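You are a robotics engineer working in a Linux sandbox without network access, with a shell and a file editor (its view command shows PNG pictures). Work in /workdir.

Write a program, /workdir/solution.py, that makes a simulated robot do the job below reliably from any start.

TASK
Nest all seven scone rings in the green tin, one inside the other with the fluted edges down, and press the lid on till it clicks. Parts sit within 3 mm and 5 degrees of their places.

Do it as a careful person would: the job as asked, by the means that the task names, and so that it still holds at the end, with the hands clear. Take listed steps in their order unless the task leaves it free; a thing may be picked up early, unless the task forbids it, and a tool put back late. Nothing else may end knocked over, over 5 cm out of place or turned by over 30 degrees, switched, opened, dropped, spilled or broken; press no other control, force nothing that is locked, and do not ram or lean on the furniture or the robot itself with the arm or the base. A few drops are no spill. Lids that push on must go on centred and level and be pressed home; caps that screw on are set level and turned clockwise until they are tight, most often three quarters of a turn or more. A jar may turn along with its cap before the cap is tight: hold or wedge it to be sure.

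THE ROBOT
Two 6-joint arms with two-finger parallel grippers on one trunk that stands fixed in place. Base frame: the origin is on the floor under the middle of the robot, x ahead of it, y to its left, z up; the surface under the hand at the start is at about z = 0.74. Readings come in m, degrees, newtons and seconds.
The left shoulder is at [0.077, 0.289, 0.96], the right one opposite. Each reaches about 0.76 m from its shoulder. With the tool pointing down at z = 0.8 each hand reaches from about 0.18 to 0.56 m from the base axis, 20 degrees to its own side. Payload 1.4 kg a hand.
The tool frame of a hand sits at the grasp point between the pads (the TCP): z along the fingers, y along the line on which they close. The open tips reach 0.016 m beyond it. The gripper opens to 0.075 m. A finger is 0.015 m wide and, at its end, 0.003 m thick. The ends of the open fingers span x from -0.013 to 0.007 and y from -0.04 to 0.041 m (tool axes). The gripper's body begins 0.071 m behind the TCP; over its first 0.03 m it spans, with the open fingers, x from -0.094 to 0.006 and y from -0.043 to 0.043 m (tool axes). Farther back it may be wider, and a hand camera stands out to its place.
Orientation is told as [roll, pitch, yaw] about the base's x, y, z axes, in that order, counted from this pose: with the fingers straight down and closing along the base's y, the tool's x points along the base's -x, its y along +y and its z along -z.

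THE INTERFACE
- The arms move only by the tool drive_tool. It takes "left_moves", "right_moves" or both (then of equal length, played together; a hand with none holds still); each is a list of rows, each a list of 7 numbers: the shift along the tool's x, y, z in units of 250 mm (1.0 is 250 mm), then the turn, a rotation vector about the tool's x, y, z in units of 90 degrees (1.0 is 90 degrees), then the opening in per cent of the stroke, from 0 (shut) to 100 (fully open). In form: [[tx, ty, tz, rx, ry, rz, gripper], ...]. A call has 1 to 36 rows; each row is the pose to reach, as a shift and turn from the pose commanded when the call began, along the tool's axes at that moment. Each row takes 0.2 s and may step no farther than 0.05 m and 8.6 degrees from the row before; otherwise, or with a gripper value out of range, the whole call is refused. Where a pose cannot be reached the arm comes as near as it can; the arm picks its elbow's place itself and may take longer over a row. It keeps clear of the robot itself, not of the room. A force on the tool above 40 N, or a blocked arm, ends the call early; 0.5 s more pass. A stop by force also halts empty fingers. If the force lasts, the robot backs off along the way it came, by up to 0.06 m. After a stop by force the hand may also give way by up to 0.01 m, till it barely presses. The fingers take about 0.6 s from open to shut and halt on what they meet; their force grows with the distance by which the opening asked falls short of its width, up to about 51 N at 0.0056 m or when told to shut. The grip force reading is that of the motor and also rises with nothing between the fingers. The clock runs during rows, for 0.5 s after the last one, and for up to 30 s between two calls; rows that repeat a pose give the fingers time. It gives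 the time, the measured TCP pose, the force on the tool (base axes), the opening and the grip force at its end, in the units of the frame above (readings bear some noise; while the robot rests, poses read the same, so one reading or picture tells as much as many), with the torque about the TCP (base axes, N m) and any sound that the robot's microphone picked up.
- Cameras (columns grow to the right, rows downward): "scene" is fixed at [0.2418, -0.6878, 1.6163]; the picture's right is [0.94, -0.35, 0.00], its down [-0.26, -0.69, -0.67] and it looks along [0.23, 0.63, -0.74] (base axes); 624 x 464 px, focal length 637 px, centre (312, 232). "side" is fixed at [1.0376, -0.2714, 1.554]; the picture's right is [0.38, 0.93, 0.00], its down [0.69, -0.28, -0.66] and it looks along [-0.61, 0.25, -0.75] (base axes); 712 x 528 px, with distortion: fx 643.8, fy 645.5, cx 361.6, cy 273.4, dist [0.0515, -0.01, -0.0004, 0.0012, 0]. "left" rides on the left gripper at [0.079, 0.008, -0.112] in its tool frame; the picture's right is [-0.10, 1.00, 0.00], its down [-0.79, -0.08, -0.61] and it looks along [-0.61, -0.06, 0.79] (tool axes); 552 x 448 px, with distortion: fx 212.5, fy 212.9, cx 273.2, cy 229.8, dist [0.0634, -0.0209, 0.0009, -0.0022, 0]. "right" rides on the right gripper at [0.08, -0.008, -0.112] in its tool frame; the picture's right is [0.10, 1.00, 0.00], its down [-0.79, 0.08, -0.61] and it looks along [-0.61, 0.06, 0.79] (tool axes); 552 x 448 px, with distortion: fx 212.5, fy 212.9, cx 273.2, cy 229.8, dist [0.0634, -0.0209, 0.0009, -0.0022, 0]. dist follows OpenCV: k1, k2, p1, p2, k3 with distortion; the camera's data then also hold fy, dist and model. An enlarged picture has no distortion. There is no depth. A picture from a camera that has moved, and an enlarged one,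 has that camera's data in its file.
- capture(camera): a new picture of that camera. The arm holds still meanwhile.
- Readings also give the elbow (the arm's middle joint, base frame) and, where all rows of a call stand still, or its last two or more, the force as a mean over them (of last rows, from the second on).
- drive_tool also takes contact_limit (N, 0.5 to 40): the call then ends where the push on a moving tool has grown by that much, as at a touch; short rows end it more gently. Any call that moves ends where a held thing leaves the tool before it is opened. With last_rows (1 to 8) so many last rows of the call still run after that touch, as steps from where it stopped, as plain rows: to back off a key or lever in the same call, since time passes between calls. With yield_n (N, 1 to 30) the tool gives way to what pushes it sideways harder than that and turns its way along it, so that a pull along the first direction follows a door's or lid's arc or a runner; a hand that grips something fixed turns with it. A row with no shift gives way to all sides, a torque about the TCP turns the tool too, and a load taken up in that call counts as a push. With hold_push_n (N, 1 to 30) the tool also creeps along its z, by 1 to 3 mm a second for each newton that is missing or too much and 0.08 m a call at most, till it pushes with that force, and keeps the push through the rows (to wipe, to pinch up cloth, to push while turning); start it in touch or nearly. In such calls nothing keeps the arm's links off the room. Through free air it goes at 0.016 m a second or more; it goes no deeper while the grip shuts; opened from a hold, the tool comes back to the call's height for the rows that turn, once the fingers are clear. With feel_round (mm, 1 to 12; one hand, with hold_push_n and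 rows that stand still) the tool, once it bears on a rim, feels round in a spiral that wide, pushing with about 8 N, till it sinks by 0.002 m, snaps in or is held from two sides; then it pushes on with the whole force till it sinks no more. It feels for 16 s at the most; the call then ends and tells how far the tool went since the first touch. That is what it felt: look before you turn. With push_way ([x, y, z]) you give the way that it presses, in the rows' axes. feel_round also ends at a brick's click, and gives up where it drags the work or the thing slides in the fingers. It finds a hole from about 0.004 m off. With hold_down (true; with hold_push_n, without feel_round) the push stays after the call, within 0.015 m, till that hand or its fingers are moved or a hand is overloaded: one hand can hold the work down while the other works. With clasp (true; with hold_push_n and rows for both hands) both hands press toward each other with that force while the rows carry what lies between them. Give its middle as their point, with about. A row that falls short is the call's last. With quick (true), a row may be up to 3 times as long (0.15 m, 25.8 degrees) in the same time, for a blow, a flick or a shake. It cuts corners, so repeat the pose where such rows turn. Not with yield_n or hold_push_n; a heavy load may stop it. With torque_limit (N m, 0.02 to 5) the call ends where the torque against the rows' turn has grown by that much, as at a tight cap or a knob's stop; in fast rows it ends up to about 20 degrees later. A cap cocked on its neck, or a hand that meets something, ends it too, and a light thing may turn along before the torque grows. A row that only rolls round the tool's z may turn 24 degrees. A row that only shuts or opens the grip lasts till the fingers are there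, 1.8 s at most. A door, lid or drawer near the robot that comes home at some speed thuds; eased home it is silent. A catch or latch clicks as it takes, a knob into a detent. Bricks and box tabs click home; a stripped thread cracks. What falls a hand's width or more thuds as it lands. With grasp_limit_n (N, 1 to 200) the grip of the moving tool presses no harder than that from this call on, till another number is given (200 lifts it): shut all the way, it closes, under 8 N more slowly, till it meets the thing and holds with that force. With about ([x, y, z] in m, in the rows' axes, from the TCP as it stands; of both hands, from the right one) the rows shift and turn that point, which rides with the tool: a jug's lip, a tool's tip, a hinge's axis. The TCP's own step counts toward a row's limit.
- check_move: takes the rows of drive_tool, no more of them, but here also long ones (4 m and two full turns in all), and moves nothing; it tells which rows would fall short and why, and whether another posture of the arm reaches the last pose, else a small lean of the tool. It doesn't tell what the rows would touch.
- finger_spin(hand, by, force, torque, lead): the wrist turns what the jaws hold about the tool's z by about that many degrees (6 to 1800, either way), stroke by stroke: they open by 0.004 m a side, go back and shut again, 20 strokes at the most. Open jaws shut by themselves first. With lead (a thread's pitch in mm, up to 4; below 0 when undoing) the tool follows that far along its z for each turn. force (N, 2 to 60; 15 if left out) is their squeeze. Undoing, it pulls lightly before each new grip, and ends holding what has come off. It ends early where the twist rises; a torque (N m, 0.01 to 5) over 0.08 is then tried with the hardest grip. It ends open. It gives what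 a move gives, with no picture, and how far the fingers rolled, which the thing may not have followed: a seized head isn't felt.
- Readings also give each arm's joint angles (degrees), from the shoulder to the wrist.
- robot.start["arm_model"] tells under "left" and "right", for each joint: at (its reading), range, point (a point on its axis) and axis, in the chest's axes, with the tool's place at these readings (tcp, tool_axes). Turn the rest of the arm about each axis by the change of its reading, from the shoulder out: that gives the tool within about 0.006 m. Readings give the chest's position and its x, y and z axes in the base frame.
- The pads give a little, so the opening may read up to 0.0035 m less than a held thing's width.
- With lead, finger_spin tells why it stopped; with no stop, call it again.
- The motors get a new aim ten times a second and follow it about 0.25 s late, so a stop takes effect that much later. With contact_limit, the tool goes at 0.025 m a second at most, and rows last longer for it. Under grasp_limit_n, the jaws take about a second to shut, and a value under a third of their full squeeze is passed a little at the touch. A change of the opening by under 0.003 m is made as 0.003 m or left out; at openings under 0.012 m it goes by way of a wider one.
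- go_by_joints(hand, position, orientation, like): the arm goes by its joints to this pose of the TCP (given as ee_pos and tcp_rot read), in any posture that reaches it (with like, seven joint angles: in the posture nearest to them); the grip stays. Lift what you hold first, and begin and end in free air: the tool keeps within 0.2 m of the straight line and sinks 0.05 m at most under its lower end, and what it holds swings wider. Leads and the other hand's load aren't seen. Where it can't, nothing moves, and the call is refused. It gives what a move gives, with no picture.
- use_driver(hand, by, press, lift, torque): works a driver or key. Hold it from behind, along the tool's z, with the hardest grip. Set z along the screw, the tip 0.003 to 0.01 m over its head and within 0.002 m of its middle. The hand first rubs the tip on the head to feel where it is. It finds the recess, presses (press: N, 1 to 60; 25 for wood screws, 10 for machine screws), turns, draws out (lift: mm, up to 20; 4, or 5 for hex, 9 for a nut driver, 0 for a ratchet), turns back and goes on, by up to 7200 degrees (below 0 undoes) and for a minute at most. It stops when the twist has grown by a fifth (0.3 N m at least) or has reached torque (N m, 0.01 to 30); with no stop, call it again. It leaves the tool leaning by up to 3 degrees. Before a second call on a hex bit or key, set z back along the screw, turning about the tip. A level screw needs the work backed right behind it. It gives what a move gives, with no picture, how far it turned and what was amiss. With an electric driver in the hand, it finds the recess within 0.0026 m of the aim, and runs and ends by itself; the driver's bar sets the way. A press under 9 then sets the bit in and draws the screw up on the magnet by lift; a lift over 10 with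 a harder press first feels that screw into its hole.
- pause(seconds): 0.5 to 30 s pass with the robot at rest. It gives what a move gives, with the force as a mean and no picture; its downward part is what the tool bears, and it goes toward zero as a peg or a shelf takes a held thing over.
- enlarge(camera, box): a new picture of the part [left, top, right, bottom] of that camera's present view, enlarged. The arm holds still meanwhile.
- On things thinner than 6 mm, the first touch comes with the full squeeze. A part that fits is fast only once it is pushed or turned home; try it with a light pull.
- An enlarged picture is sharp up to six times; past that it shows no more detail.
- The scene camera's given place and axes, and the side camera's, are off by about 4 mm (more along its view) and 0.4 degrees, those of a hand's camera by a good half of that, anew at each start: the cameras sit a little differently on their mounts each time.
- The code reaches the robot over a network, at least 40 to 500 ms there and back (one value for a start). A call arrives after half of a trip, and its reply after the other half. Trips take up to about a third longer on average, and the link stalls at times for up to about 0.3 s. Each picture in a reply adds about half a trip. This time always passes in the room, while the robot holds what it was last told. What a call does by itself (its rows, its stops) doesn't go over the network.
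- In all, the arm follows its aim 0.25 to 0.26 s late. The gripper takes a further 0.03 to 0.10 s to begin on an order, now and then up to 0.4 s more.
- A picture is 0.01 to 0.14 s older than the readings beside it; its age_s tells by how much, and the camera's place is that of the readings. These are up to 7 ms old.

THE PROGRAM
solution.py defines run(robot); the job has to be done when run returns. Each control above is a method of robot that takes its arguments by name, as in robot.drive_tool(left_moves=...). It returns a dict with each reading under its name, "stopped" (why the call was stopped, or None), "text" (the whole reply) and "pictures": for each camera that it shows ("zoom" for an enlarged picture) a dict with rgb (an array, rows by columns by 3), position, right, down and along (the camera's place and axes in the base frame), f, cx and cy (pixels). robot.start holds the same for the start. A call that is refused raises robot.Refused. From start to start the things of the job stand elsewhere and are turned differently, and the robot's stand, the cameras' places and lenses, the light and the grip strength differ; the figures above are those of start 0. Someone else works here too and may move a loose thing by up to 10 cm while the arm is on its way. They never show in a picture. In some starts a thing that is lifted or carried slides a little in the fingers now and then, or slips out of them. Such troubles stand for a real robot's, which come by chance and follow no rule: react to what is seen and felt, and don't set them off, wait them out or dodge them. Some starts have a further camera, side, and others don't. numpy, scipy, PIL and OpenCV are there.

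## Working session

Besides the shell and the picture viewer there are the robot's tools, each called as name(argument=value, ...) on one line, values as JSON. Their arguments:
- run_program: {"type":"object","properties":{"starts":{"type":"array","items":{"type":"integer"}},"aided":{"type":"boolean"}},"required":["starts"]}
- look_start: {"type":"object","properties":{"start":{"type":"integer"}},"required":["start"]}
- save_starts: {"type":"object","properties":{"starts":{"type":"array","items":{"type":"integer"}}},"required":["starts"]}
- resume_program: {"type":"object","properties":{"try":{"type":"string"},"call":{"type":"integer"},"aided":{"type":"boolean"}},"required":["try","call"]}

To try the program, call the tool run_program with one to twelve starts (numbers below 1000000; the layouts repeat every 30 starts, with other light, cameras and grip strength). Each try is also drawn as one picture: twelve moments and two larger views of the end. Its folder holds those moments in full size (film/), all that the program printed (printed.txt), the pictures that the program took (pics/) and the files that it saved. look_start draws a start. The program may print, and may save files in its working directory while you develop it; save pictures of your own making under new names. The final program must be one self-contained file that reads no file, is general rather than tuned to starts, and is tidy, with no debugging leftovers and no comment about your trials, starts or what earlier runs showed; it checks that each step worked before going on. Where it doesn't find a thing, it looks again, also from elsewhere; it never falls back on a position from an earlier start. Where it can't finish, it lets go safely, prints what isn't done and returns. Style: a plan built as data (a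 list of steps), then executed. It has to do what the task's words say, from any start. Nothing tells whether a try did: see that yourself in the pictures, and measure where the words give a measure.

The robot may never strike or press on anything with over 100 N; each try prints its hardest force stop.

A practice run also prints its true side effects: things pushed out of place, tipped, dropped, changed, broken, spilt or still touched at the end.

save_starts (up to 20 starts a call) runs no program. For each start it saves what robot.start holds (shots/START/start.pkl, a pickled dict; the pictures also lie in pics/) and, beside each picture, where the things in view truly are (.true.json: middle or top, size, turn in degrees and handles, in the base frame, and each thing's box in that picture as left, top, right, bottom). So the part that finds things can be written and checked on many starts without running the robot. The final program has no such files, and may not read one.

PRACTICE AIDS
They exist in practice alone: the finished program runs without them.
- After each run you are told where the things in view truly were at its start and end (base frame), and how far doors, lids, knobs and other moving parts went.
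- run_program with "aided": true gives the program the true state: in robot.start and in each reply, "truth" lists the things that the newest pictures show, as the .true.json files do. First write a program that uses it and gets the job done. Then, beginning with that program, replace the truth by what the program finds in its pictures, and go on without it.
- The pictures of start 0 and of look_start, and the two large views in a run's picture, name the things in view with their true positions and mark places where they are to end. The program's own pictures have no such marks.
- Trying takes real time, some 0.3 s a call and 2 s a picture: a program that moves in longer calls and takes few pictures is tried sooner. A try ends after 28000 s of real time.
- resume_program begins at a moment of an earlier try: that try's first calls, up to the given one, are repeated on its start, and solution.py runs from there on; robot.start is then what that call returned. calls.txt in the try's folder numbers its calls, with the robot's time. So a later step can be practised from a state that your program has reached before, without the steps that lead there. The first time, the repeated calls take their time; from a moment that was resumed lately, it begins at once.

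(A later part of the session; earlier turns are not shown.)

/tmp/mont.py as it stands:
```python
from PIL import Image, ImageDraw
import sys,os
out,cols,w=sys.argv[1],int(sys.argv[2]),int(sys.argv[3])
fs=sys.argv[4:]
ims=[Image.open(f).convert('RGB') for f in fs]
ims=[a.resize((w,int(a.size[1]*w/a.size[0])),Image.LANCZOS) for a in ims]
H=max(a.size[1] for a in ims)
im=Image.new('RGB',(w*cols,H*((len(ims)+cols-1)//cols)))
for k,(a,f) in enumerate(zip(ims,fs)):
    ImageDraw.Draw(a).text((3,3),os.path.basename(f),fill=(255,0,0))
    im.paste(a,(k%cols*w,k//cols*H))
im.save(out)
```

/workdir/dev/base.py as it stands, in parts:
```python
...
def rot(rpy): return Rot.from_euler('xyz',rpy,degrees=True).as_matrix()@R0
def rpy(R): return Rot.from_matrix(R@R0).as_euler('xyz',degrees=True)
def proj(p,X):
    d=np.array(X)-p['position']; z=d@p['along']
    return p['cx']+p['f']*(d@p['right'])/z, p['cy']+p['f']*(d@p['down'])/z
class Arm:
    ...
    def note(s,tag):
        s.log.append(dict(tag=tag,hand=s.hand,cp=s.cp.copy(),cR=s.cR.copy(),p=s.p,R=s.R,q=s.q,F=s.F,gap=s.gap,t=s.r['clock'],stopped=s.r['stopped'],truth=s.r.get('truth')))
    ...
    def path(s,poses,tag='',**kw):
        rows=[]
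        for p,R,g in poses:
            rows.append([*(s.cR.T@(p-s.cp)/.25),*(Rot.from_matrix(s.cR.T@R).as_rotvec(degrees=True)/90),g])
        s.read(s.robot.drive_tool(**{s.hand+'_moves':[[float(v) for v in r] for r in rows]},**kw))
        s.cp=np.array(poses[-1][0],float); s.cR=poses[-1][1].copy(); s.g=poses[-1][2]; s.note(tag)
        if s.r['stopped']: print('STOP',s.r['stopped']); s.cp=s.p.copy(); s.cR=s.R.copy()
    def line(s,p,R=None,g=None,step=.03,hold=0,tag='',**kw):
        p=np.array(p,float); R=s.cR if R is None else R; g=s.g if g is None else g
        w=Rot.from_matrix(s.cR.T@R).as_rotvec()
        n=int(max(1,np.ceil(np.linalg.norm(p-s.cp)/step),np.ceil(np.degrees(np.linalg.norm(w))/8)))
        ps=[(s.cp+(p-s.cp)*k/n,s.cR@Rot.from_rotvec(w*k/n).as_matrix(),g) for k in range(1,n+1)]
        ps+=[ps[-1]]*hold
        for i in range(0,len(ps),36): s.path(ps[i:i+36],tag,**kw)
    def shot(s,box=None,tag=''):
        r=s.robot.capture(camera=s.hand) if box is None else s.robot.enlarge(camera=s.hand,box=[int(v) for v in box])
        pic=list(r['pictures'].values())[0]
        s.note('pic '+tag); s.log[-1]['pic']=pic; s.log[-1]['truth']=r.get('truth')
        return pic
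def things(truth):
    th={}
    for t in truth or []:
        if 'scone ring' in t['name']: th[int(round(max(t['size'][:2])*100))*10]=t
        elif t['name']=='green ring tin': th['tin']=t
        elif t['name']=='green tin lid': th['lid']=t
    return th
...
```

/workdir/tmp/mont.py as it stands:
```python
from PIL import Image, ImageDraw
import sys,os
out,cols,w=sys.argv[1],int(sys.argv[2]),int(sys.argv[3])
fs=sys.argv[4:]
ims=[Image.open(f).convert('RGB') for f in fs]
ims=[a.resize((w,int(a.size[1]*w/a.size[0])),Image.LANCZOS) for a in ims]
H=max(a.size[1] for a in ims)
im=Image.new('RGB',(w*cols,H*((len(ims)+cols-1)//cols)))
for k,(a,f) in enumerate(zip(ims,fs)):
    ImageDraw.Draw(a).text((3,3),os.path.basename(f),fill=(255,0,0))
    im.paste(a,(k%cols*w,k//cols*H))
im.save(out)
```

View /workdir/tmp/a.png

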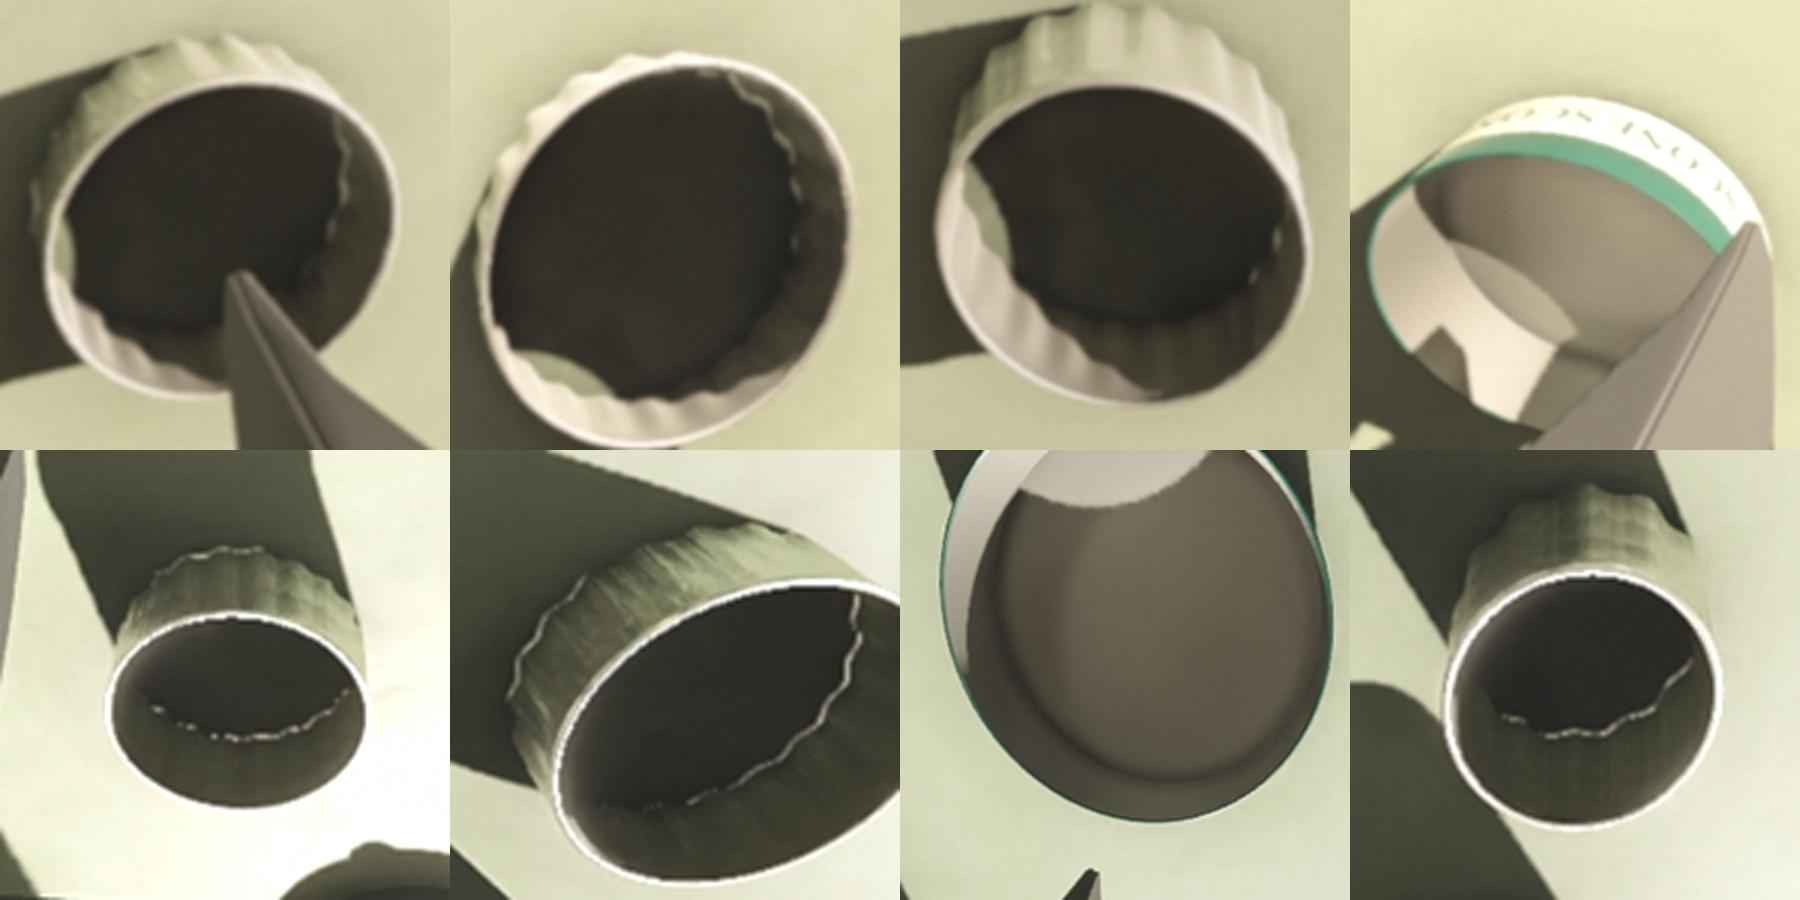

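View /workdir/tmp/b.png

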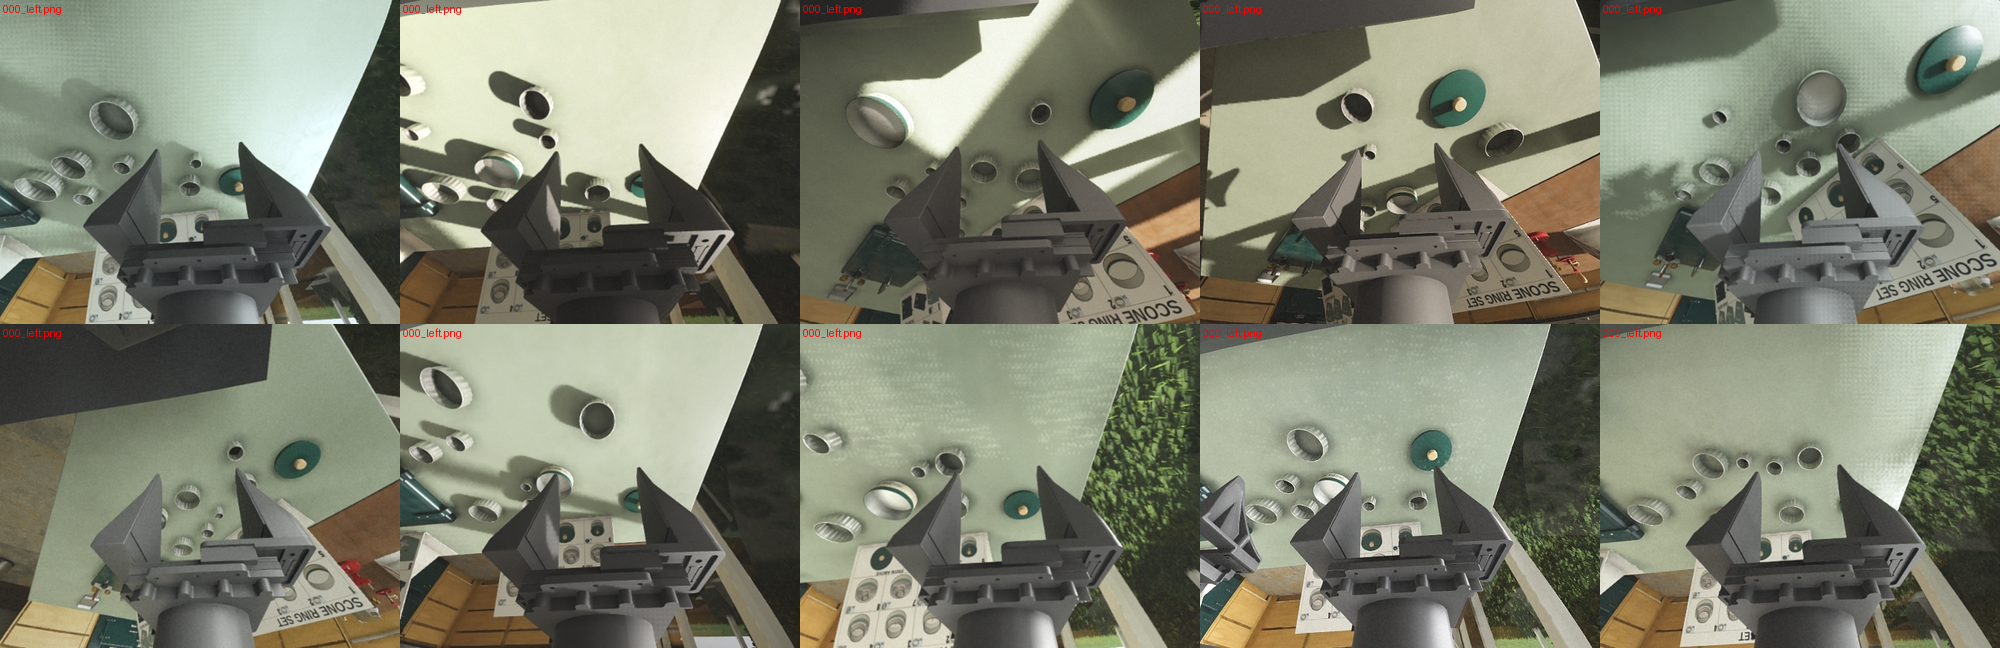

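```bash
cd /workdir; cat > dev/vis0.py <<'E'
import numpy as np, cv2
from scipy import ndimage
from scipy.spatial.transform import Rotation as Rot
def turn(w): return cv2.Rodrigues(np.asarray(w,float))[0]
class View:
    def __init__(s,pic):
        s.pic=pic; s.pos=np.array(pic['position'],float)
        u,_,vt=np.linalg.svd(np.c_[pic['right'],pic['down'],pic['along']]); s.axes=u@vt
        rgb=pic['rgb'].astype(np.float32); s.h,s.w=rgb.shape[:2]
        lg=np.log(rgb+20)
        s.maps=np.dstack([lg.mean(2),lg[...,1]-lg[...,0],lg[...,1]-lg[...,2]])
    def project(s,X):
        d=(X-s.pos)@s.axes; z=np.maximum(d[...,2],1e-3); x,y=d[...,0]/z,d[...,1]/z
        if 'dist' in s.pic:
            k1,k2,p1,p2,_=s.pic['dist']; r=np.minimum(x*x+y*y,3.); k=1+k1*r+k2*r*r
            x,y=x*k+2*p1*x*y+p2*(r+2*x*x),y*k+p1*(r+2*y*y)+2*p2*x*y
        return np.stack([s.pic['cx']+s.pic['f']*x-.5,s.pic['cy']+s.pic.get('fy',s.pic['f'])*y-.5],-1)
    def sample(s,uv):
        uv=uv.astype(np.float32)
        return cv2.remap(s.maps,uv[...,0],uv[...,1],cv2.INTER_LINEAR,borderMode=cv2.BORDER_REPLICATE)
def circle(c,R,r,n=120):
    a=np.arange(n)*2*np.pi/n
    return c+r*(np.outer(np.cos(a),R[:,0])+np.outer(np.sin(a),R[:,1]))
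STEP=.00025
def profiles(v,X,reach):
    uv=v.project(X); t=np.roll(uv,-1,0)-np.roll(uv,1,0); t/=np.linalg.norm(t,axis=1,keepdims=True)+1e-9
    n=np.c_[t[:,1],-t[:,0]]; n*=np.sign(np.sum(n*(uv-uv.mean(0))))
    scale=v.pic['f']/np.maximum((X-v.pos)@v.axes[:,2],1e-3)
    d=np.arange(-round(reach/STEP),round(reach/STEP)+1)*STEP
    g=uv[:,None]+n[:,None]*(scale[:,None]*d)[...,None]
    P=sum(v.sample(g+k*t[:,None]) for k in (-1.5,0,1.5))/3
    ok=(uv[:,0]>2)&(uv[:,0]<v.w-3)&(uv[:,1]>2)&(uv[:,1]<v.h-3)
    return uv,n,scale,d,P,ok
def response(P,kind,scale):
    sig=max(1.,.6/np.median(scale)/STEP)
    G=ndimage.gaussian_filter1d(P,sig,axis=1,order=1,mode='nearest')*sig*2.5
    soft=lambda x,s: x/(np.abs(x)+s)
    if kind=='ring':
        L=soft(G[...,0],.25); a,b=np.roll(L,4,1),-np.roll(L,-4,1)
        return (np.maximum(a,-.4*a)+np.maximum(b,-.4*b))/2
    if kind=='tin':
        return .7*np.maximum(soft(G[...,1],.08),0)+.3*np.abs(soft(G[...,0],.25))
def fit(v,model,x0,sigma,kinds,windows=(.004,.003,.002,.0012,.0012,.001)):
    x=np.array(x0,float); sigma=np.array(sigma,float)
    for win in windows:
        Xs=model(x); J=[];r=[];w=[];sc=[]
        dX=[model(x+np.eye(len(x))[k]*1e-5) for k in range(len(x))]
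        for i,(X,kind) in enumerate(zip(Xs,kinds)):
            uv,n,scale,d,P,ok=profiles(v,X,win+.003)
            S=response(P,kind,scale); W=S*np.exp(-.5*(d/win)**2)*(np.abs(d)<win*1.3)
            k=W.argmax(1); idx=np.arange(len(k)); k=np.clip(k,1,len(d)-2)
            a,b,c=S[idx,k-1],S[idx,k],S[idx,k+1]
            off=d[k]+STEP*np.clip(.5*(a-c)/np.minimum(a-2*b+c,-1e-6),-1,1)
            J.append(np.stack([np.sum((v.project(D[i])-uv)*n,1)/scale/1e-5 for D in dX],1)); r.append(off); w.append(ok*np.clip(b-.08,0,.4)/.4)
            sc.append((ok*S[:,len(d)//2]).sum()/max(ok.sum(),1))
        J,r,w=np.vstack(J),np.concatenate(r),np.concatenate(w); dx=np.zeros(len(x))
        for _ in range(5):
            e=r-J@dx; ww=w/(1+(e/(win*.3))**2)**2/.0005**2
            H=J.T@(J*ww[:,None])+np.diag(1/sigma**2)
            dx=np.linalg.solve(H,J.T@(ww*r)-(x-x0)/sigma**2)
        x+=dx
    return x,sc,np.sqrt(np.diag(np.linalg.inv(H))),(r-J@dx,w)
E
cat > dev/a2.py <<'E'
import sys; sys.path.insert(0,'dev')
from base import *; from vis0 import *
np.set_printoptions(precision=1,suppress=True,linewidth=200)
out={}
for run in sys.argv[1:]:
    log,tr=pickle.load(open(run+'/log.pkl','rb'))
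    th=things(tr); th.pop('lid'); ims=[]; res=[]
    for e in log:
        if 'pic' not in e: continue
        v=View(e['pic']); p=e['p']; R=e['R']
        C=[circle(np.r_[t['centre'][:2],.771 if k!='tin' else .78],np.eye(3),k/2000-.001 if k!='tin' else .05,80) for k,t in th.items()]
        kinds=['ring' if k!='tin' else 'tin' for k in th]
        def model(x,C=C): return [p+(X-p-x[3:])@turn(R@x[:3]) for X in C]
        vis=[i for i,X in enumerate(C) if np.mean([(0<u<v.w and 0<w<v.h*.8) for u,w in v.project(X)])>.5]
        if len(vis)<2: ims.append(np.zeros((324,400,3),np.uint8)); continue
        C=[C[i] for i in vis]; kinds=[kinds[i] for i in vis]
        best=None; rng=np.random.default_rng(0)
        prev=[r['x'] for r in res if r['hand']==e['hand']]
        for x0 in prev[-3:]+[np.r_[rng.normal(0,.05,3),0,0,0] for _ in range(25 if len(prev)<2 else 6)]:
            x,sc,sd,_=fit(v,lambda x:model(x,C),x0,[.05]*3+[.005]*3,kinds,(.012,.008,.005,.003,.002,.0012))
            if best is None or sum(sc)>sum(best[1]): best=x,sc,sd
        x,sc,sd,_=fit(v,lambda x:model(x,C),best[0],[.2]*3+[.02]*3,kinds)
        res.append(dict(hand=e['hand'],x=x,q=e['q'],p=p,R=R,sd=sd))
        print(e['hand'],'q',e['q'][[0,1,3,4,5,6]],'rot(tool)',np.degrees(x[:3]),'dp(base)',x[3:]*1000,'sd',np.degrees(sd[:3]),sd[3:]*1000,np.round(np.array(sc)*100))
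        im=e['pic']['rgb'].copy()
        for X in model(x,C):
            for u,w in v.project(X)[::2]: cv2.circle(im,(int(round(u)),int(round(w))),1,(255,0,0),-1)
        ims.append(cv2.resize(im,(400,324),interpolation=cv2.INTER_AREA))
    cv2.imwrite('tmp/%s.png'%run.split('/')[-1],np.vstack([np.hstack(ims[i:i+5]) for i in range(0,20,5)])[...,::-1])
E
time python3 dev/a2.py runs/005_start15 runs/005_start11
```

```text
left q [23.5 32.9 79.8 67.2 89.7  0.1] rot(tool) [ 0.2 -1.4 -2.4] dp(base) [-7.   3.6  5.8] sd [0.1 0.  0. ] [0.2 0.2 0.2] [21. 49. 65. 63. 55. 57.]
left q [41.4 57.9 40.6 81.  89.8  0.1] rot(tool) [-0.1 -1.3 -2.5] dp(base) [-6.1  4.1  2.3] sd [0.  0.1 0. ] [0.2 0.1 0.2] [39. 61. 68. 51. 63.]
left q [33.3 58.3 45.1 76.9 90.   0. ] rot(tool) [ 0.2 -1.7 -2.2] dp(base) [-7.5  2.8  2.5] sd [0.2 0.1 0.1] [0.4 0.3 0.2] [27. 59. 49. 16.]
left q [29.3 53.9 54.1 72.5 89.9 45.6] rot(tool) [ 1.  -0.8 -2.1] dp(base) [-8.3 -2.4  4.1] sd [0.1 0.1 0. ] [0.1 0.2 0.1] [43. 68. 64. 60.]
left q [ 37.1  54.   53.8  72.5  89.9 -45.9] rot(tool) [-1.1 -0.8 -2.6] dp(base) [-2.1  7.1  3.3] sd [0.1 0.1 0. ] [0.2 0.1 0.1] [37. 61. 61. 58. 48.]
left q [46.1 30.9 92.9 56.5 89.8 -0.2] rot(tool) [ 0.1 -1.7 -2.5] dp(base) [-6.1  4.9  3.1] sd [0.1 0.1 0. ] [0.1 0.3 0.2] [61. 43. 44. 59.]
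left q [24.4 41.8 74.1 44.3 90.  -0.2] rot(tool) [ 0.  -1.1 -2. ] dp(base) [-9.2  3.2  2.9] sd [0.  0.1 0. ] [0.2 0.1 0.3] [40. 64. 59. 50.]
left q [27.  43.6 73.3 28.3 90.   0.1] rot(tool) [-0.  -1.1 -2.1] dp(base) [-8.9  6.3  1. ] sd [0.1 0.1 0. ] [0.3 0.1 0.2] [37. 56. 54.]
left q [46.9 53.1 59.1 67.2 90.5  0. ] rot(tool) [-0.1 -1.4 -2.4] dp(base) [-5.8  5.1  2.2] sd [0.1 0.1 0.1] [0.2 0.2 0.5] [27. 58. 65.]
left q [30.3 39.9 58.3 81.8 90.2 -0.1] rot(tool) [ 0.3 -1.2 -2.1] dp(base) [-7.1  2.5  3. ] sd [0.1 0.1 0. ] [0.2 0.4 0.2] [29. 60. 67. 68. 40. 42.  7.]
right q [23.7 33.7 78.9 67.  90.1  0. ] rot(tool) [ 1.9 -3.  -0.5] dp(base) [-0.6  1.5 -1.2] sd [0.1 0.1 0. ] [0.3 0.2 0.2] [24. 65.  1. 56. 40.]
right q [41.3 58.9 38.6 81.8 89.9  0.3] rot(tool) [ 2.2 -2.5 -0.5] dp(base) [-1.   4.9 -2.1] sd [0.1 0.1 0. ] [0.2 0.2 0.2] [36. 66. 65. 18. 26. 58.]
right q [33.5 59.3 43.1 78.  90.   0.1] rot(tool) [ 1.9 -2.7 -0.7] dp(base) [-1.3  5.1 -1.4] sd [0.  0.1 0. ] [0.1 0.1 0.2] [31. 60. 63. 47. 56.]
right q [ 37.2  53.9  54.1  72.5  90.  -45.8] rot(tool) [ 3.2 -0.2 -0.4] dp(base) [0.5 4.2 0.2] sd [0.1 0.1 0. ] [0.2 0.2 0.2] [36. 62. 36. 31. 14.]
right q [29.6 54.4 53.3 73.1 89.9 45.7] rot(tool) [-0.2 -3.7 -0.6] dp(base) [-2.   5.4 -1.9] sd [0.1 0.1 0.1] [0.2 0.3 0.3] [37. 65. 23. 15.]
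right q [46.  31.  93.1 56.3 89.9  0.2] rot(tool) [ 2.3 -2.6 -0.7] dp(base) [-1.7  3.9 -1.4] sd [0.1 0.2 0.1] [0.2 0.2 0.5] [26. 64. 31.]
right q [24.7 41.4 75.1 43.8 90.2 -0.2] rot(tool) [ 1.8 -2.4 -0.7] dp(base) [-3.1  4.6  2.3] sd [0.1 0.1 0. ] [0.2 0.2 0.2] [34. 60. 38. 55.]
right q [26.8 43.2 73.8 27.8 89.8  0.1] rot(tool) [ 1.6 -2.2 -0.6] dp(base) [-2.6  2.2  4.4] sd [0.2 0.2 0.2] [0.5 0.5 0.7] [61. 59.]
right q [46.7 53.  58.7 67.9 90.3 -0.3] rot(tool) [ 2.4 -2.7 -0.5] dp(base) [-1.2  4.9 -2.3] sd [0.1 0.1 0. ] [0.1 0.1 0.2] [37. 64.  2. 58.  2. 46.]
right q [30.5 39.2 59.7 81.1 90.1 -0.1] rot(tool) [ 2.  -2.8 -0.7] dp(base) [-1.4  4.5 -1.7] sd [0. 0. 0.] [0.2 0.1 0.1] [31. 66. 60. 58. 51. 56. 54.]
left q [23.7 33.  79.4 67.6 90.1  0.3] rot(tool) [-2.3  0.4  1.3] dp(base) [ 2.   3.9 -2.4] sd [0.1 0.1 0. ] [0.3 0.1 0.3] [35. 13.  9. 43. 22. 37.]
left q [41.4 57.7 41.7 80.6 90.   0.3] rot(tool) [-1.9  1.5  1.8] dp(base) [ 7.   4.8 -2.7] sd [0.1 0.1 0. ] [0.2 0.3 0.2] [43. 30. 41. 17. 42.]
left q [33.4 58.  45.3 76.6 90.   0.1] rot(tool) [-1.9  1.2  2.1] dp(base) [ 4.1  3.  -1.8] sd [0.1 0.2 0. ] [0.3 0.2 0.5] [50. 42. 16. 11. 36.]
left q [29.5 53.8 54.4 72.4 90.1 45.8] rot(tool) [-2.5 -1.   1.9] dp(base) [ 1.   3.4 -3.1] sd [0.1 0.1 0. ] [0.2 0.2 0.2] [45. 24. 48. 43. 43.]
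left q [ 37.3  54.   54.   72.5  89.9 -45.7] rot(tool) [-1.2  2.8  1.6] dp(base) [ 4.8  1.5 -2.8] sd [0.3 0.1 0.1] [0.5 0.2 0.3] [ 2. 46.  2. 33. 39.]
left q [46.2 31.1 93.1 56.2 89.9 -0.3] rot(tool) [-2.5  1.9  1.3] dp(base) [ 7.1  3.3 -2. ] sd [0.1 0.2 0.1] [0.2 0.5 0.5] [16. 44. 27.]
left q [24.5 42.  73.9 44.1 90.2 -0.4] rot(tool) [-1.7  0.9  2.4] dp(base) [ 2.1  2.9 -3. ] sd [0.1 0.2 0.1] [0.4 0.2 0.5] [20. 43. 37.]
left q [46.9 53.2 58.5 68.1 90.1 -0.2] rot(tool) [-2.3  0.1  0.7] dp(base) [ 3.4  5.2 -5.8] sd [0.2 0.3 0.2] [0.7 0.3 0.6] [30.  2. 43.]
left q [30.6 39.1 59.9 81.4 90.2 -0.1] rot(tool) [-2.6  1.6  2. ] dp(base) [ 4.  -0.6  0.7] sd [0.1 0.1 0. ] [0.2 0.4 0.3] [36. 44. 39. 12. 47.  7. 35.]
right q [23.8 32.9 79.6 66.8 90.  -0.1] rot(tool) [ 2.1  2.9 -2.5] dp(base) [ 4.  -8.3  0. ] sd [0.  0.1 0. ] [0.2 0.1 0.2] [39. 53. 55. 58. 57.  2.]
right q [41.4 59.  39.9 81.3 90.   0.1] rot(tool) [ 2.4  2.6 -2.6] dp(base) [  6.2 -12.1  -3.1] sd [0.1 0.1 0.1] [0.2 0.3 0.2] [21. 51. 55. 26. 49.]
right q [33.4 59.5 42.2 78.3 90.1 -0.1] rot(tool) [ 2.3  2.6 -2.7] dp(base) [  3.4 -10.7  -2.2] sd [0.1 0.1 0.1] [0.3 0.3 0.4] [55. 21. 57. 27.]
right q [ 37.3  54.1  53.7  72.8  90.1 -45.7] rot(tool) [-0.9  4.1 -2.6] dp(base) [ 8.7 -7.4 -1.4] sd [0.1 0.1 0. ] [0.2 0.2 0.3] [62. 55. 55. 32.]
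right q [29.7 54.2 53.3 73.  90.2 45.9] rot(tool) [ 3.7  1.  -2.8] dp(base) [-0.9 -9.2 -2.8] sd [0.1 0.1 0.1] [0.2 0.2 0.2] [55. 56. 55. 50.]
right q [46.1 31.  93.1 56.6 89.9  0.3] rot(tool) [ 2.1  3.6 -2.6] dp(base) [  9.7 -11.9  -0.2] sd [0.  0.1 0. ] [0.2 0.2 0.3] [45. 43. 19. 60.]
right q [24.4 41.4 75.3 43.3 90.1 -0.3] rot(tool) [ 1.9  3.6 -2.8] dp(base) [ 1.5 -9.  -4. ] sd [0.1 0.2 0. ] [0.2 0.1 0.4] [53. 52. 45.]
right q [27.  43.8 73.  28.5 90.2  0.1] rot(tool) [ 2.6  3.8 -2.8] dp(base) [  1.2 -10.7  -6.7] sd [0.3 0.3 0.1] [0.6 0.3 0.6] [47. 47.]
right q [47.1 53.2 58.5 67.7 90.3  0. ] rot(tool) [-0.2  3.8 -5.1] dp(base) [ 15.2 -17.6  -1. ] sd [0.2 0.3 0.2] [0.5 0.5 0.9] [46.  8. 30.]
right q [30.3 39.6 58.7 81.8 90.2  0. ] rot(tool) [ 2.1  2.7 -2.7] dp(base) [ 3.5 -9.  -1.6] sd [0.  0.1 0. ] [0.3 0.2 0.2] [52. 52. 57. 47. 59. 29.]
real	0m18.324s
user	0m18.300s
sys	0m0.192s
```

```bash
cd /workdir; cat > dev/e2.py <<'E'
def run(robot):
    log=[]; a=Arm(robot,'left',log); sc=robot.start['pictures']['scene']
    p=np.array([.45,.2,.90]); d=sc['position']-p; d/=np.linalg.norm(d)
    z=np.array([0,0,-1.]); z-=d*(z@d); z/=np.linalg.norm(z)
    def zoom(w=52):
        u,v=proj(sc,a.p-a.R[:,2]*.02)
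        r=robot.enlarge(camera='scene',box=[int(u-w),int(v-w*.75),int(u+w),int(v+w*.75)]); a.note('scene'); log[-1]['pic']=r['pictures']['zoom']
    R=np.c_[-d,np.cross(z,-d),z]
    a.line(p,R,g=30,hold=3); zoom()
    a.line(p,R,g=0,hold=3); zoom()
    R=np.c_[np.cross(d,z),d,z]
    a.line(p,R,g=0,hold=3); zoom(); print(a.p,rpy(a.R),rpy(R))
    a.line([.3,.4,.9],rot([0,0,20]),hold=1)
    for g in (100,50,0):
        a.line(a.cp,g=g,hold=4); print(a.gap); a.shot([170,175,380,345])
    a.shot([240,185,332,260])
    a.shot()
    b=Arm(robot,'right',log); b.line([.3,-.2,.9],rot([0,0,20]),hold=1)
    for g in (100,50,0):
        b.line(b.cp,g=g,hold=4); print(b.gap); b.shot([170,175,380,345])
    pickle.dump((log,robot.start['truth']),open('log.pkl','wb'))
E
cat dev/base.py dev/e2.py > solution.py
```

```text
(no output)
```

run_program(starts=[15], aided=true)

```text
start 15: the program ran to its end; ended at 26 s after 22 calls; force stops 0; side effects: none; picture: runs/006_start15/film.png
truly, at the start (base frame, m): green ring tin middle [0.495, -0.06, 0.76], turned -173.0 degrees; fluted scone ring middle [0.322, -0.025, 0.756], turned -63.0 degrees; fluted scone ring middle [0.517, 0.061, 0.756], turned 11.0 degrees; fluted scone ring middle [0.383, -0.303, 0.756], turned 15.0 degrees; fluted scone ring middle [0.429, 0.167, 0.756], turned -126.0 degrees; fluted scone ring middle [0.602, 0.064, 0.756], turned 160.0 degrees; fluted scone ring middle [0.324, 0.097, 0.756], turned 6.0 degrees; fluted scone ring middle [0.563, -0.195, 0.756], turned -14.0 degrees; green tin lid middle [0.6, 0.216, 0.757], turned -94.0 degrees; black pivot nut middle [0.421, -0.682, 0.797], turned -90.0 degrees; spare oven door middle [0.497, -0.573, 0.78], turned -90.0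 degrees; brass keeper nut middle [0.389, -0.732, 0.8], turned -90.0 degrees; latch keeper middle [0.421, -0.732, 0.784], turned -90.0 degrees; brass keeper nut middle [0.453, -0.732, 0.8], turned -90.0 degrees; new latch middle [0.421, -0.738, 0.799], turned -90.0 degrees
truly, at the end (base frame, m): green ring tin middle [0.495, -0.06, 0.76], turned -173.0 degrees; fluted scone ring middle [0.322, -0.025, 0.756], turned -63.0 degrees; fluted scone ring middle [0.517, 0.061, 0.756], turned 11.0 degrees; fluted scone ring middle [0.383, -0.303, 0.756], turned 15.0 degrees; fluted scone ring middle [0.429, 0.167, 0.756], turned -126.0 degrees; fluted scone ring middle [0.602, 0.064, 0.756], turned 160.0 degrees; fluted scone ring middle [0.324, 0.097, 0.756], turned 6.0 degrees; fluted scone ring middle [0.563, -0.195, 0.756], turned -14.0 degrees; green tin lid middle [0.6, 0.216, 0.757], turned -94.0 degrees
[0.4499 0.2009 0.8975] [ 32.   -0.1 -96.4] [ 32.44877615   0.         -96.49618786]
0.075
0.0381
0.0
0.075
0.0381
0.0
```

```bash
cd /workdir; R=$(ls -d runs/*_start15|tail -1); echo $R; python3 tmp/mont.py tmp/a.png 3 660 $(ls $R/pics/*zoom.png|head -6)
```

```text
runs/006_start15
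```

View /workdir/tmp/a.png

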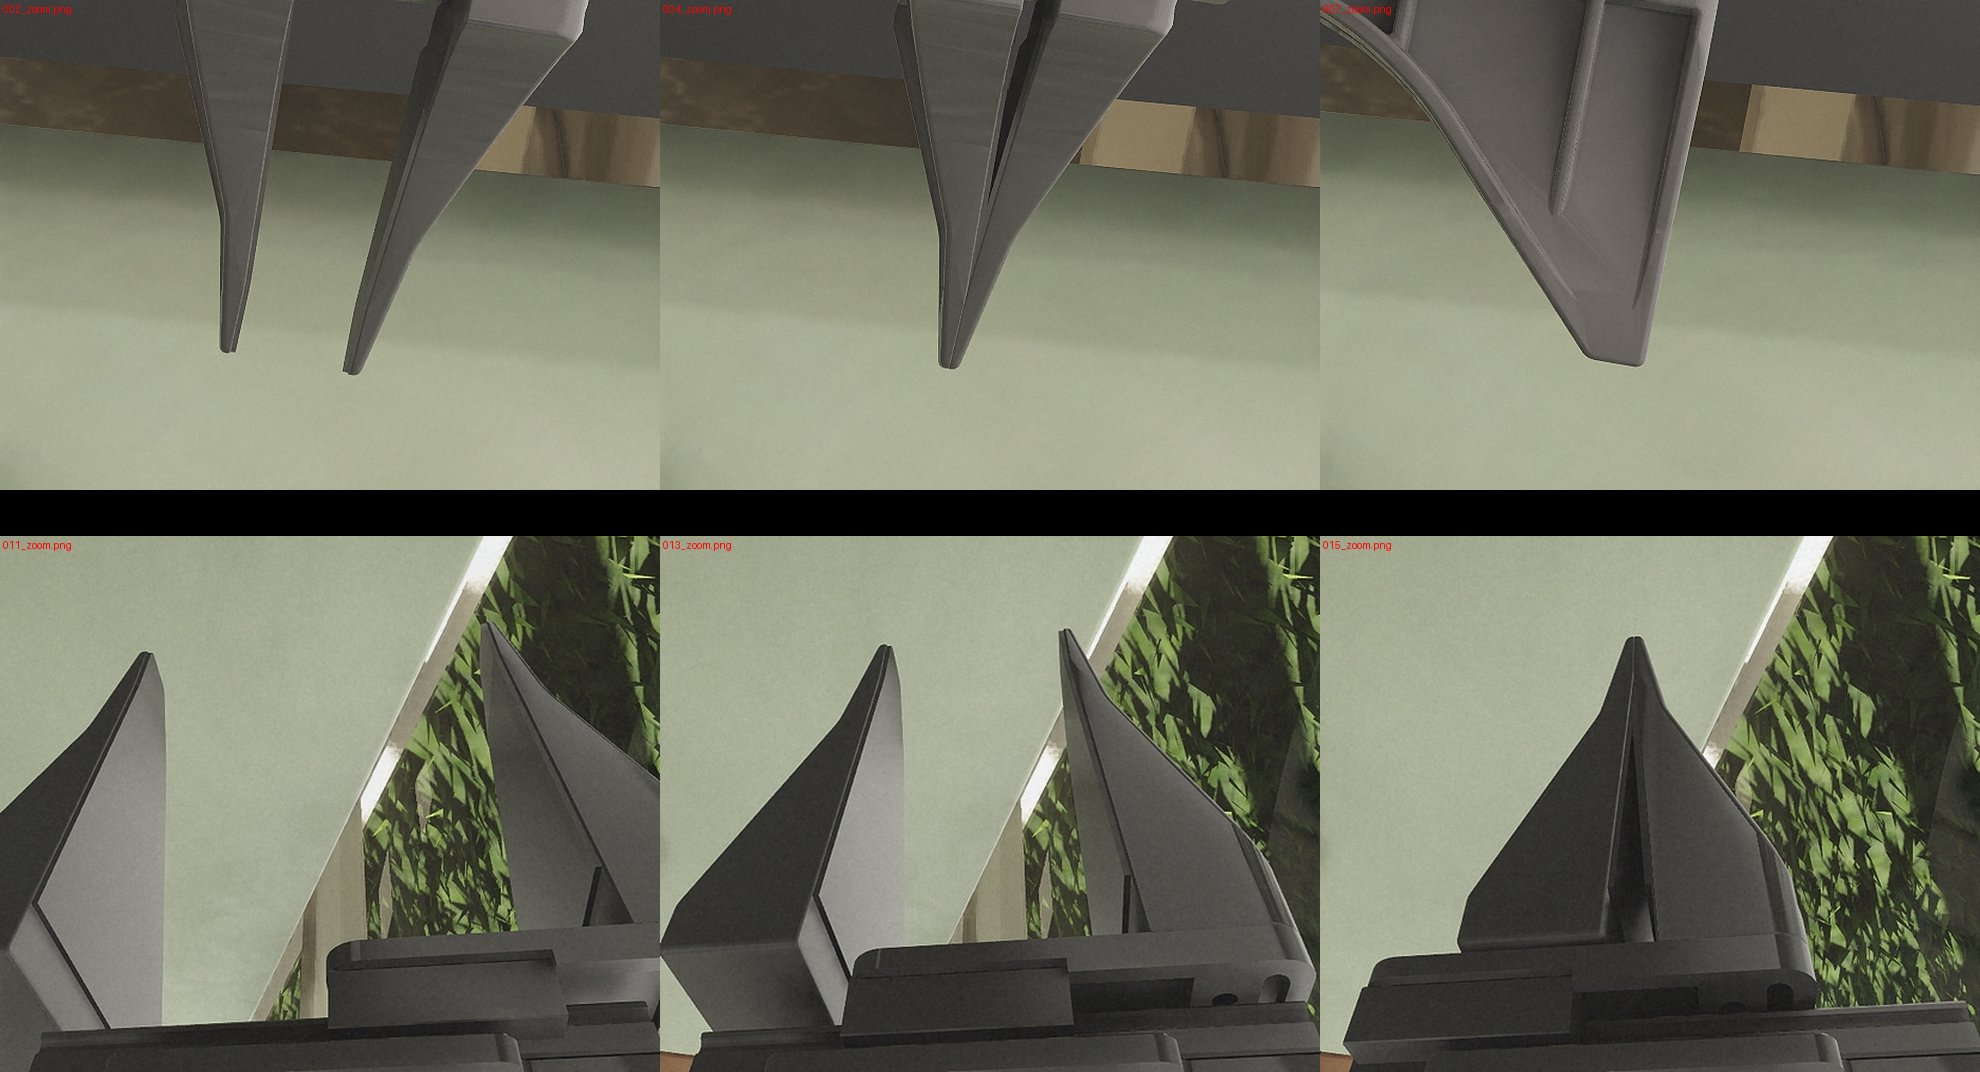

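```bash
cd /workdir; cat > dev/a3.py <<'E'
import sys; sys.path.insert(0,'dev')
from base import *; from vis0 import *
from scipy.optimize import least_squares
np.set_printoptions(precision=2,suppress=True,linewidth=200)
log,tr=pickle.load(open('runs/006_start15/log.pkl','rb'))
E=[e for e in log if e['tag'].startswith('pic') and e['pic']['rgb'].shape[1]==552 and e['pic']['f']>400 and e['pic']['f']<800]
print([(e['hand'],e['gap'],e['pic']['f']) for e in E])
def segs(sh,g):
    t0,t1,zk,s2,xf,sf,yi=sh; out=[]
    for s in (1,-1):
        P=lambda x,y,z: np.array([x,s*(g/2+y),z])
        xn=.0065
        out+=[(P(xn,t0+(t1-t0)*.08,.016-(.016-zk)*.08),P(xn,t1-(t1-t0)*.08,zk+(.016-zk)*.08),12),(P(xn,t1+s2*.003,zk-.003),P(xn,t1+s2*.02,zk-.02),10),(P(xn,.0005,.016),P(xn,.0013,.016),3)]
        if g>.03: out+=[(P(xn-.002,0,.016),P(xf+.002,0,.016),6),(P(xf-sf*.003,yi*.003,.013),P(xf-sf*.035,yi*.035,-.019),12)]
    return out
def pts(sh,g):
    S=segs(sh,g); return np.vstack([np.linspace(a,b,n) for a,b,n in S]),np.vstack([np.tile((b-a)/np.linalg.norm(b-a),(n,1)) for a,b,n in S])
x=np.r_[.0022,.0072,-.010,.45,-.0045,.9,0,np.zeros(6)]
V=[View(e['pic']) for e in E]
def pr(x,i):
    e=E[i]; X,T=pts(x[:7],e['gap']); t=x[7:10] if e['hand']=='left' else x[10:13]
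    return V[i].project(e['p']+(X-t)@e['R'].T),V[i].project(e['p']+(X+T*1e-3-t)@e['R'].T)
for win in (14,10,6,4,3,2,2):
    obs=[]
    for i in range(len(E)):
        uv,u2=pr(x,i); t=u2-uv; t/=np.linalg.norm(t,axis=1)[:,None]; n=np.c_[t[:,1],-t[:,0]]
        d=np.arange(-win-3,win+3.01,.25); P=V[i].sample(uv[:,None]+n[:,None]*d[:,None]); G=np.abs(ndimage.gaussian_filter1d(P[...,0],3,axis=1,order=1))*(np.abs(d)<=win)
        obs.append((uv+n*d[G.argmax(1)][:,None],n,np.minimum(G.max(1)/.03,1)))
    f=lambda x: np.concatenate([np.sum((pr(x,i)[0]-o)*n,1)*w for i,(o,n,w) in enumerate(obs)])
    r=least_squares(f,x,loss='cauchy',f_scale=win/5,x_scale=np.r_[[.001]*3,.1,.001,.1,.1,[.001]*6]); x=r.x
print('shape',x[:7]*1000,'cam',x[7:]*1000,np.median(np.abs(r.fun)))
ims=[]
for i,e in enumerate(E):
    im=cv2.resize(e['pic']['rgb'][:260],None,fx=1.2,fy=1.2)
    for u,w in pr(x,i)[0]: cv2.circle(im,(int(round(u*1.2)),int(round(w*1.2))),1,(255,0,0),-1)
    ims.append(im)
cv2.imwrite('tmp/a.png',np.vstack([np.hstack(ims[:3]),np.hstack(ims[3:6])])[...,::-1])
for e in E[::3]:
    v=View(e['pic']); print(e['R'].T@(v.pos-e['p'])*1000); print(np.round(e['R'].T@v.axes*100,2))
E
python3 dev/a3.py
```

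```text
[('left', 0.075, 566.9), ('left', 0.0381, 566.9), ('left', 0.0, 566.9), ('right', 0.075, 566.9), ('right', 0.0381, 566.9), ('right', 0.0, 566.9)]
shape [  2.94   7.62 -10.53 420.1   -6.62 827.39  29.08] cam [ 5.55  0.89 -0.58  2.27 -0.48  1.38] 0.23764324906194514
[  78.6     7.38 -110.42]
[[ -9.99 -78.59 -61.03]
 [ 99.5   -8.02  -5.95]
 [ -0.22 -61.31  79.  ]]
[  79.33   -7.75 -111.51]
[[  9.48 -78.63 -61.06]
 [ 99.55   7.38   5.95]
 [ -0.18 -61.35  78.97]]
```

View /workdir/tmp/a.png

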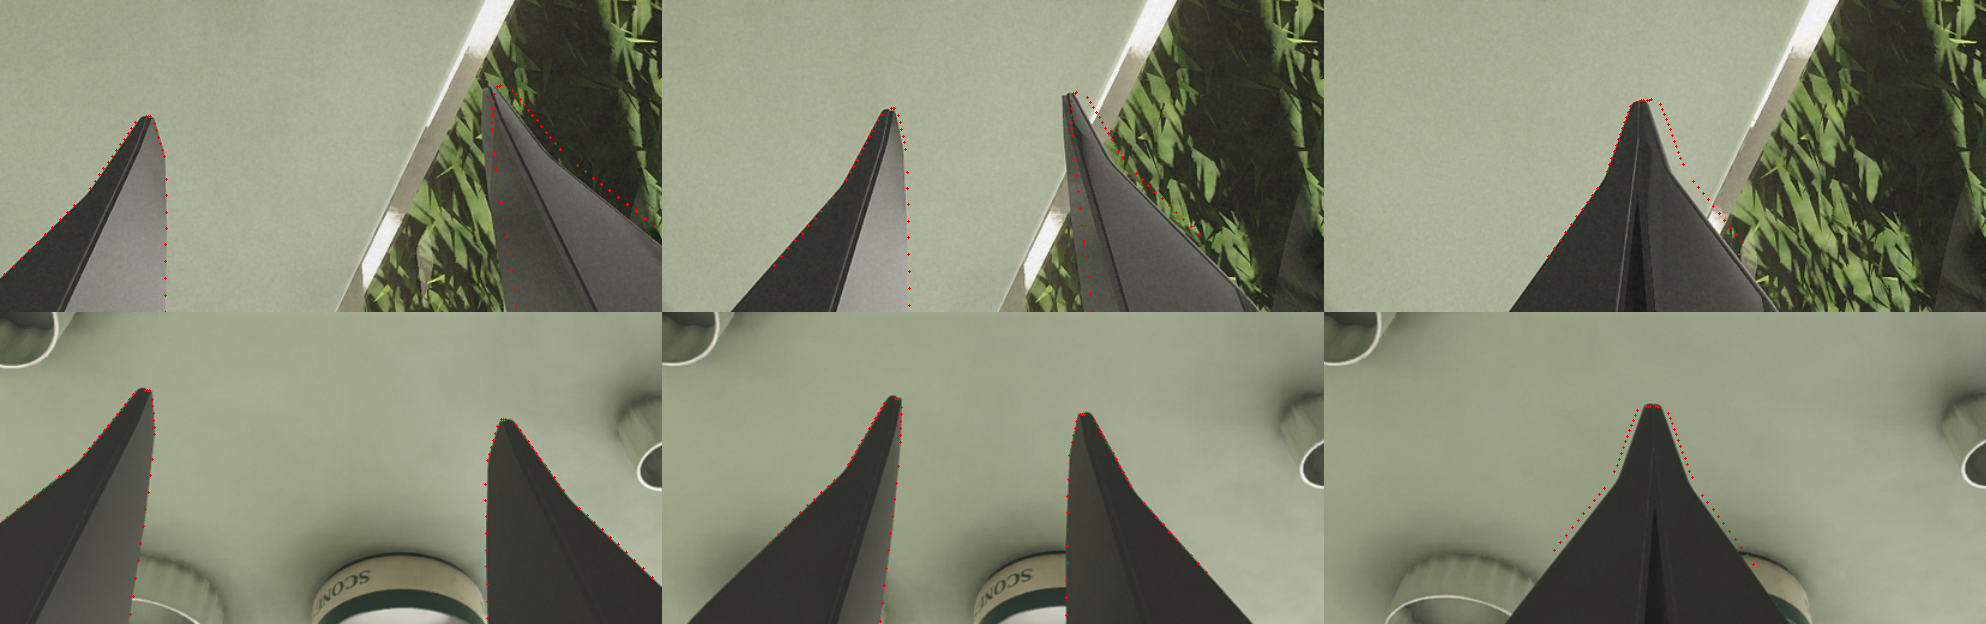

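```bash
cd /workdir; cat > dev/a4.py <<'E'
import sys; sys.path.insert(0,'dev')
from base import *; from vis0 import *
from scipy.optimize import least_squares
np.set_printoptions(precision=2,suppress=True,linewidth=200)
def segs(sh,g):
    t0,t1,zk,s2,xf,sf,yi=sh; out=[]
    for s in (1,-1):
        P=lambda x,y,z: np.array([x,s*(g/2+y),z])
        xn=.0065
        out+=[(P(xn,t0+(t1-t0)*.08,.016-(.016-zk)*.08),P(xn,t1-(t1-t0)*.08,zk+(.016-zk)*.08),12),(P(xn,t1+s2*.003,zk-.003),P(xn,t1+s2*.03,zk-.03),10),(P(xn,.0008,.016),P(xn,.0018,.016),3)]
        out+=[(P(xn-.002,0,.016),P(xf+.002,0,.016),6),(P(xf-sf*.003,yi*.003,.013),P(xf-sf*.035,yi*.035,-.019),12)]
    return out
def pts(sh,g):
    S=segs(sh,g); return np.vstack([np.linspace(a,b,n) for a,b,n in S]),np.vstack([np.tile((b-a)/np.linalg.norm(b-a),(n,1)) for a,b,n in S])
def solve(E,x,free,wins):
    V=[View(e['pic']) for e in E]
    def pr(x,i):
        e=E[i]; X,T=pts(x[:7],e['gap']); t=x[7:10]
        return V[i].project(e['p']+(X-t)@e['R'].T),V[i].project(e['p']+(X+T*1e-3-t)@e['R'].T)
    x=x.copy()
    for win in wins:
        obs=[]
        for i in range(len(E)):
            uv,u2=pr(x,i); t=u2-uv; t/=np.linalg.norm(t,axis=1)[:,None]; n=np.c_[t[:,1],-t[:,0]]
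            d=np.arange(-win-3,win+3.01,.25); P=V[i].sample(uv[:,None]+n[:,None]*d[:,None]); G=np.abs(ndimage.gaussian_filter1d(P[...,0],3,axis=1,order=1))*(np.abs(d)<=win)
            obs.append((uv+n*d[G.argmax(1)][:,None],n,np.minimum(G.max(1)/.03,1)))
        def f(y):
            z=x.copy(); z[free]=y
            return np.concatenate([np.sum((pr(z,i)[0]-o)*n,1)*w for i,(o,n,w) in enumerate(obs)])
        r=least_squares(f,x[free],loss='cauchy',f_scale=win/5,x_scale=np.r_[[.001]*3,.1,.001,.1,.1,[.001]*3][free]); x[free]=r.x
    return x,np.median(np.abs(r.fun))
log,tr=pickle.load(open('runs/006_start15/log.pkl','rb'))
E=[e for e in log if e['tag'].startswith('pic') and e['hand']=='right' and e['gap']>.01]
x,m=solve(E,np.r_[.0029,.0076,-.0105,.42,-.006,.83,0.03,.002,0,.001],list(range(10)),(10,6,4,3,2,2)); print(x*1000,m)
T=[]
for i in range(30):
    s=pickle.load(open(f'shots/{i}/start.pkl','rb'))
    for h in ('left','right'):
        e=dict(pic=s['pictures'][h],p=np.array(s[h+'_ee_pos']),R=rot(s[h+'_tcp_rot']),gap=s[h+'_finger_gap'])
        y,m=solve([e],np.r_[x[:7],0,0,0],[7,8,9],(8,6,4,3,2,1.5,1.5))
        rep=e['R'].T@(e['pic']['position']-e['p'])*1000
        T.append(np.r_[y[7:]*1000,m,rep,e['pic']['f']])
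T=np.array(T)
for k in (0,1): print(np.median(T[k::2],0),T[k::2].std(0))
print(T[:8])
E
python3 dev/a4.py
```

```text
[  2.95   7.65 -10.69 418.62  -6.65 803.67  25.42   2.31  -0.48   1.23] 0.2172072931113043
[   0.69    0.22    0.21    0.24   79.44    7.81 -111.54  212.5 ] [2.58 1.42 3.01 0.07 0.27 0.23 0.24 0.  ]
[   0.49   -0.04    1.49    0.22   79.47   -7.78 -111.5   212.5 ] [2.67 1.54 2.61 0.08 0.22 0.18 0.25 0.  ]
[[  -0.17   -0.88    2.65    0.13   79.24    7.95 -111.58  212.5 ]
 [  -2.65   -0.61    0.54    0.19   79.47   -7.51 -111.39  212.5 ]
 [  -2.47    2.53    3.62    0.21   79.4     7.81 -111.71  212.5 ]
 [   0.71   -2.86   -0.06    0.22   79.67   -7.81 -111.45  212.5 ]
 [   4.01    1.58    4.64    0.24   79.1     7.59 -111.76  212.5 ]
 [   1.73    0.12    2.28    0.22   79.56   -7.81 -111.53  212.5 ]
 [   0.48   -0.73    5.18    0.29   79.34    7.75 -111.44  212.5 ]
 [   2.69    0.95   -4.49    0.13   79.59   -7.42 -111.31  212.5 ]]
```

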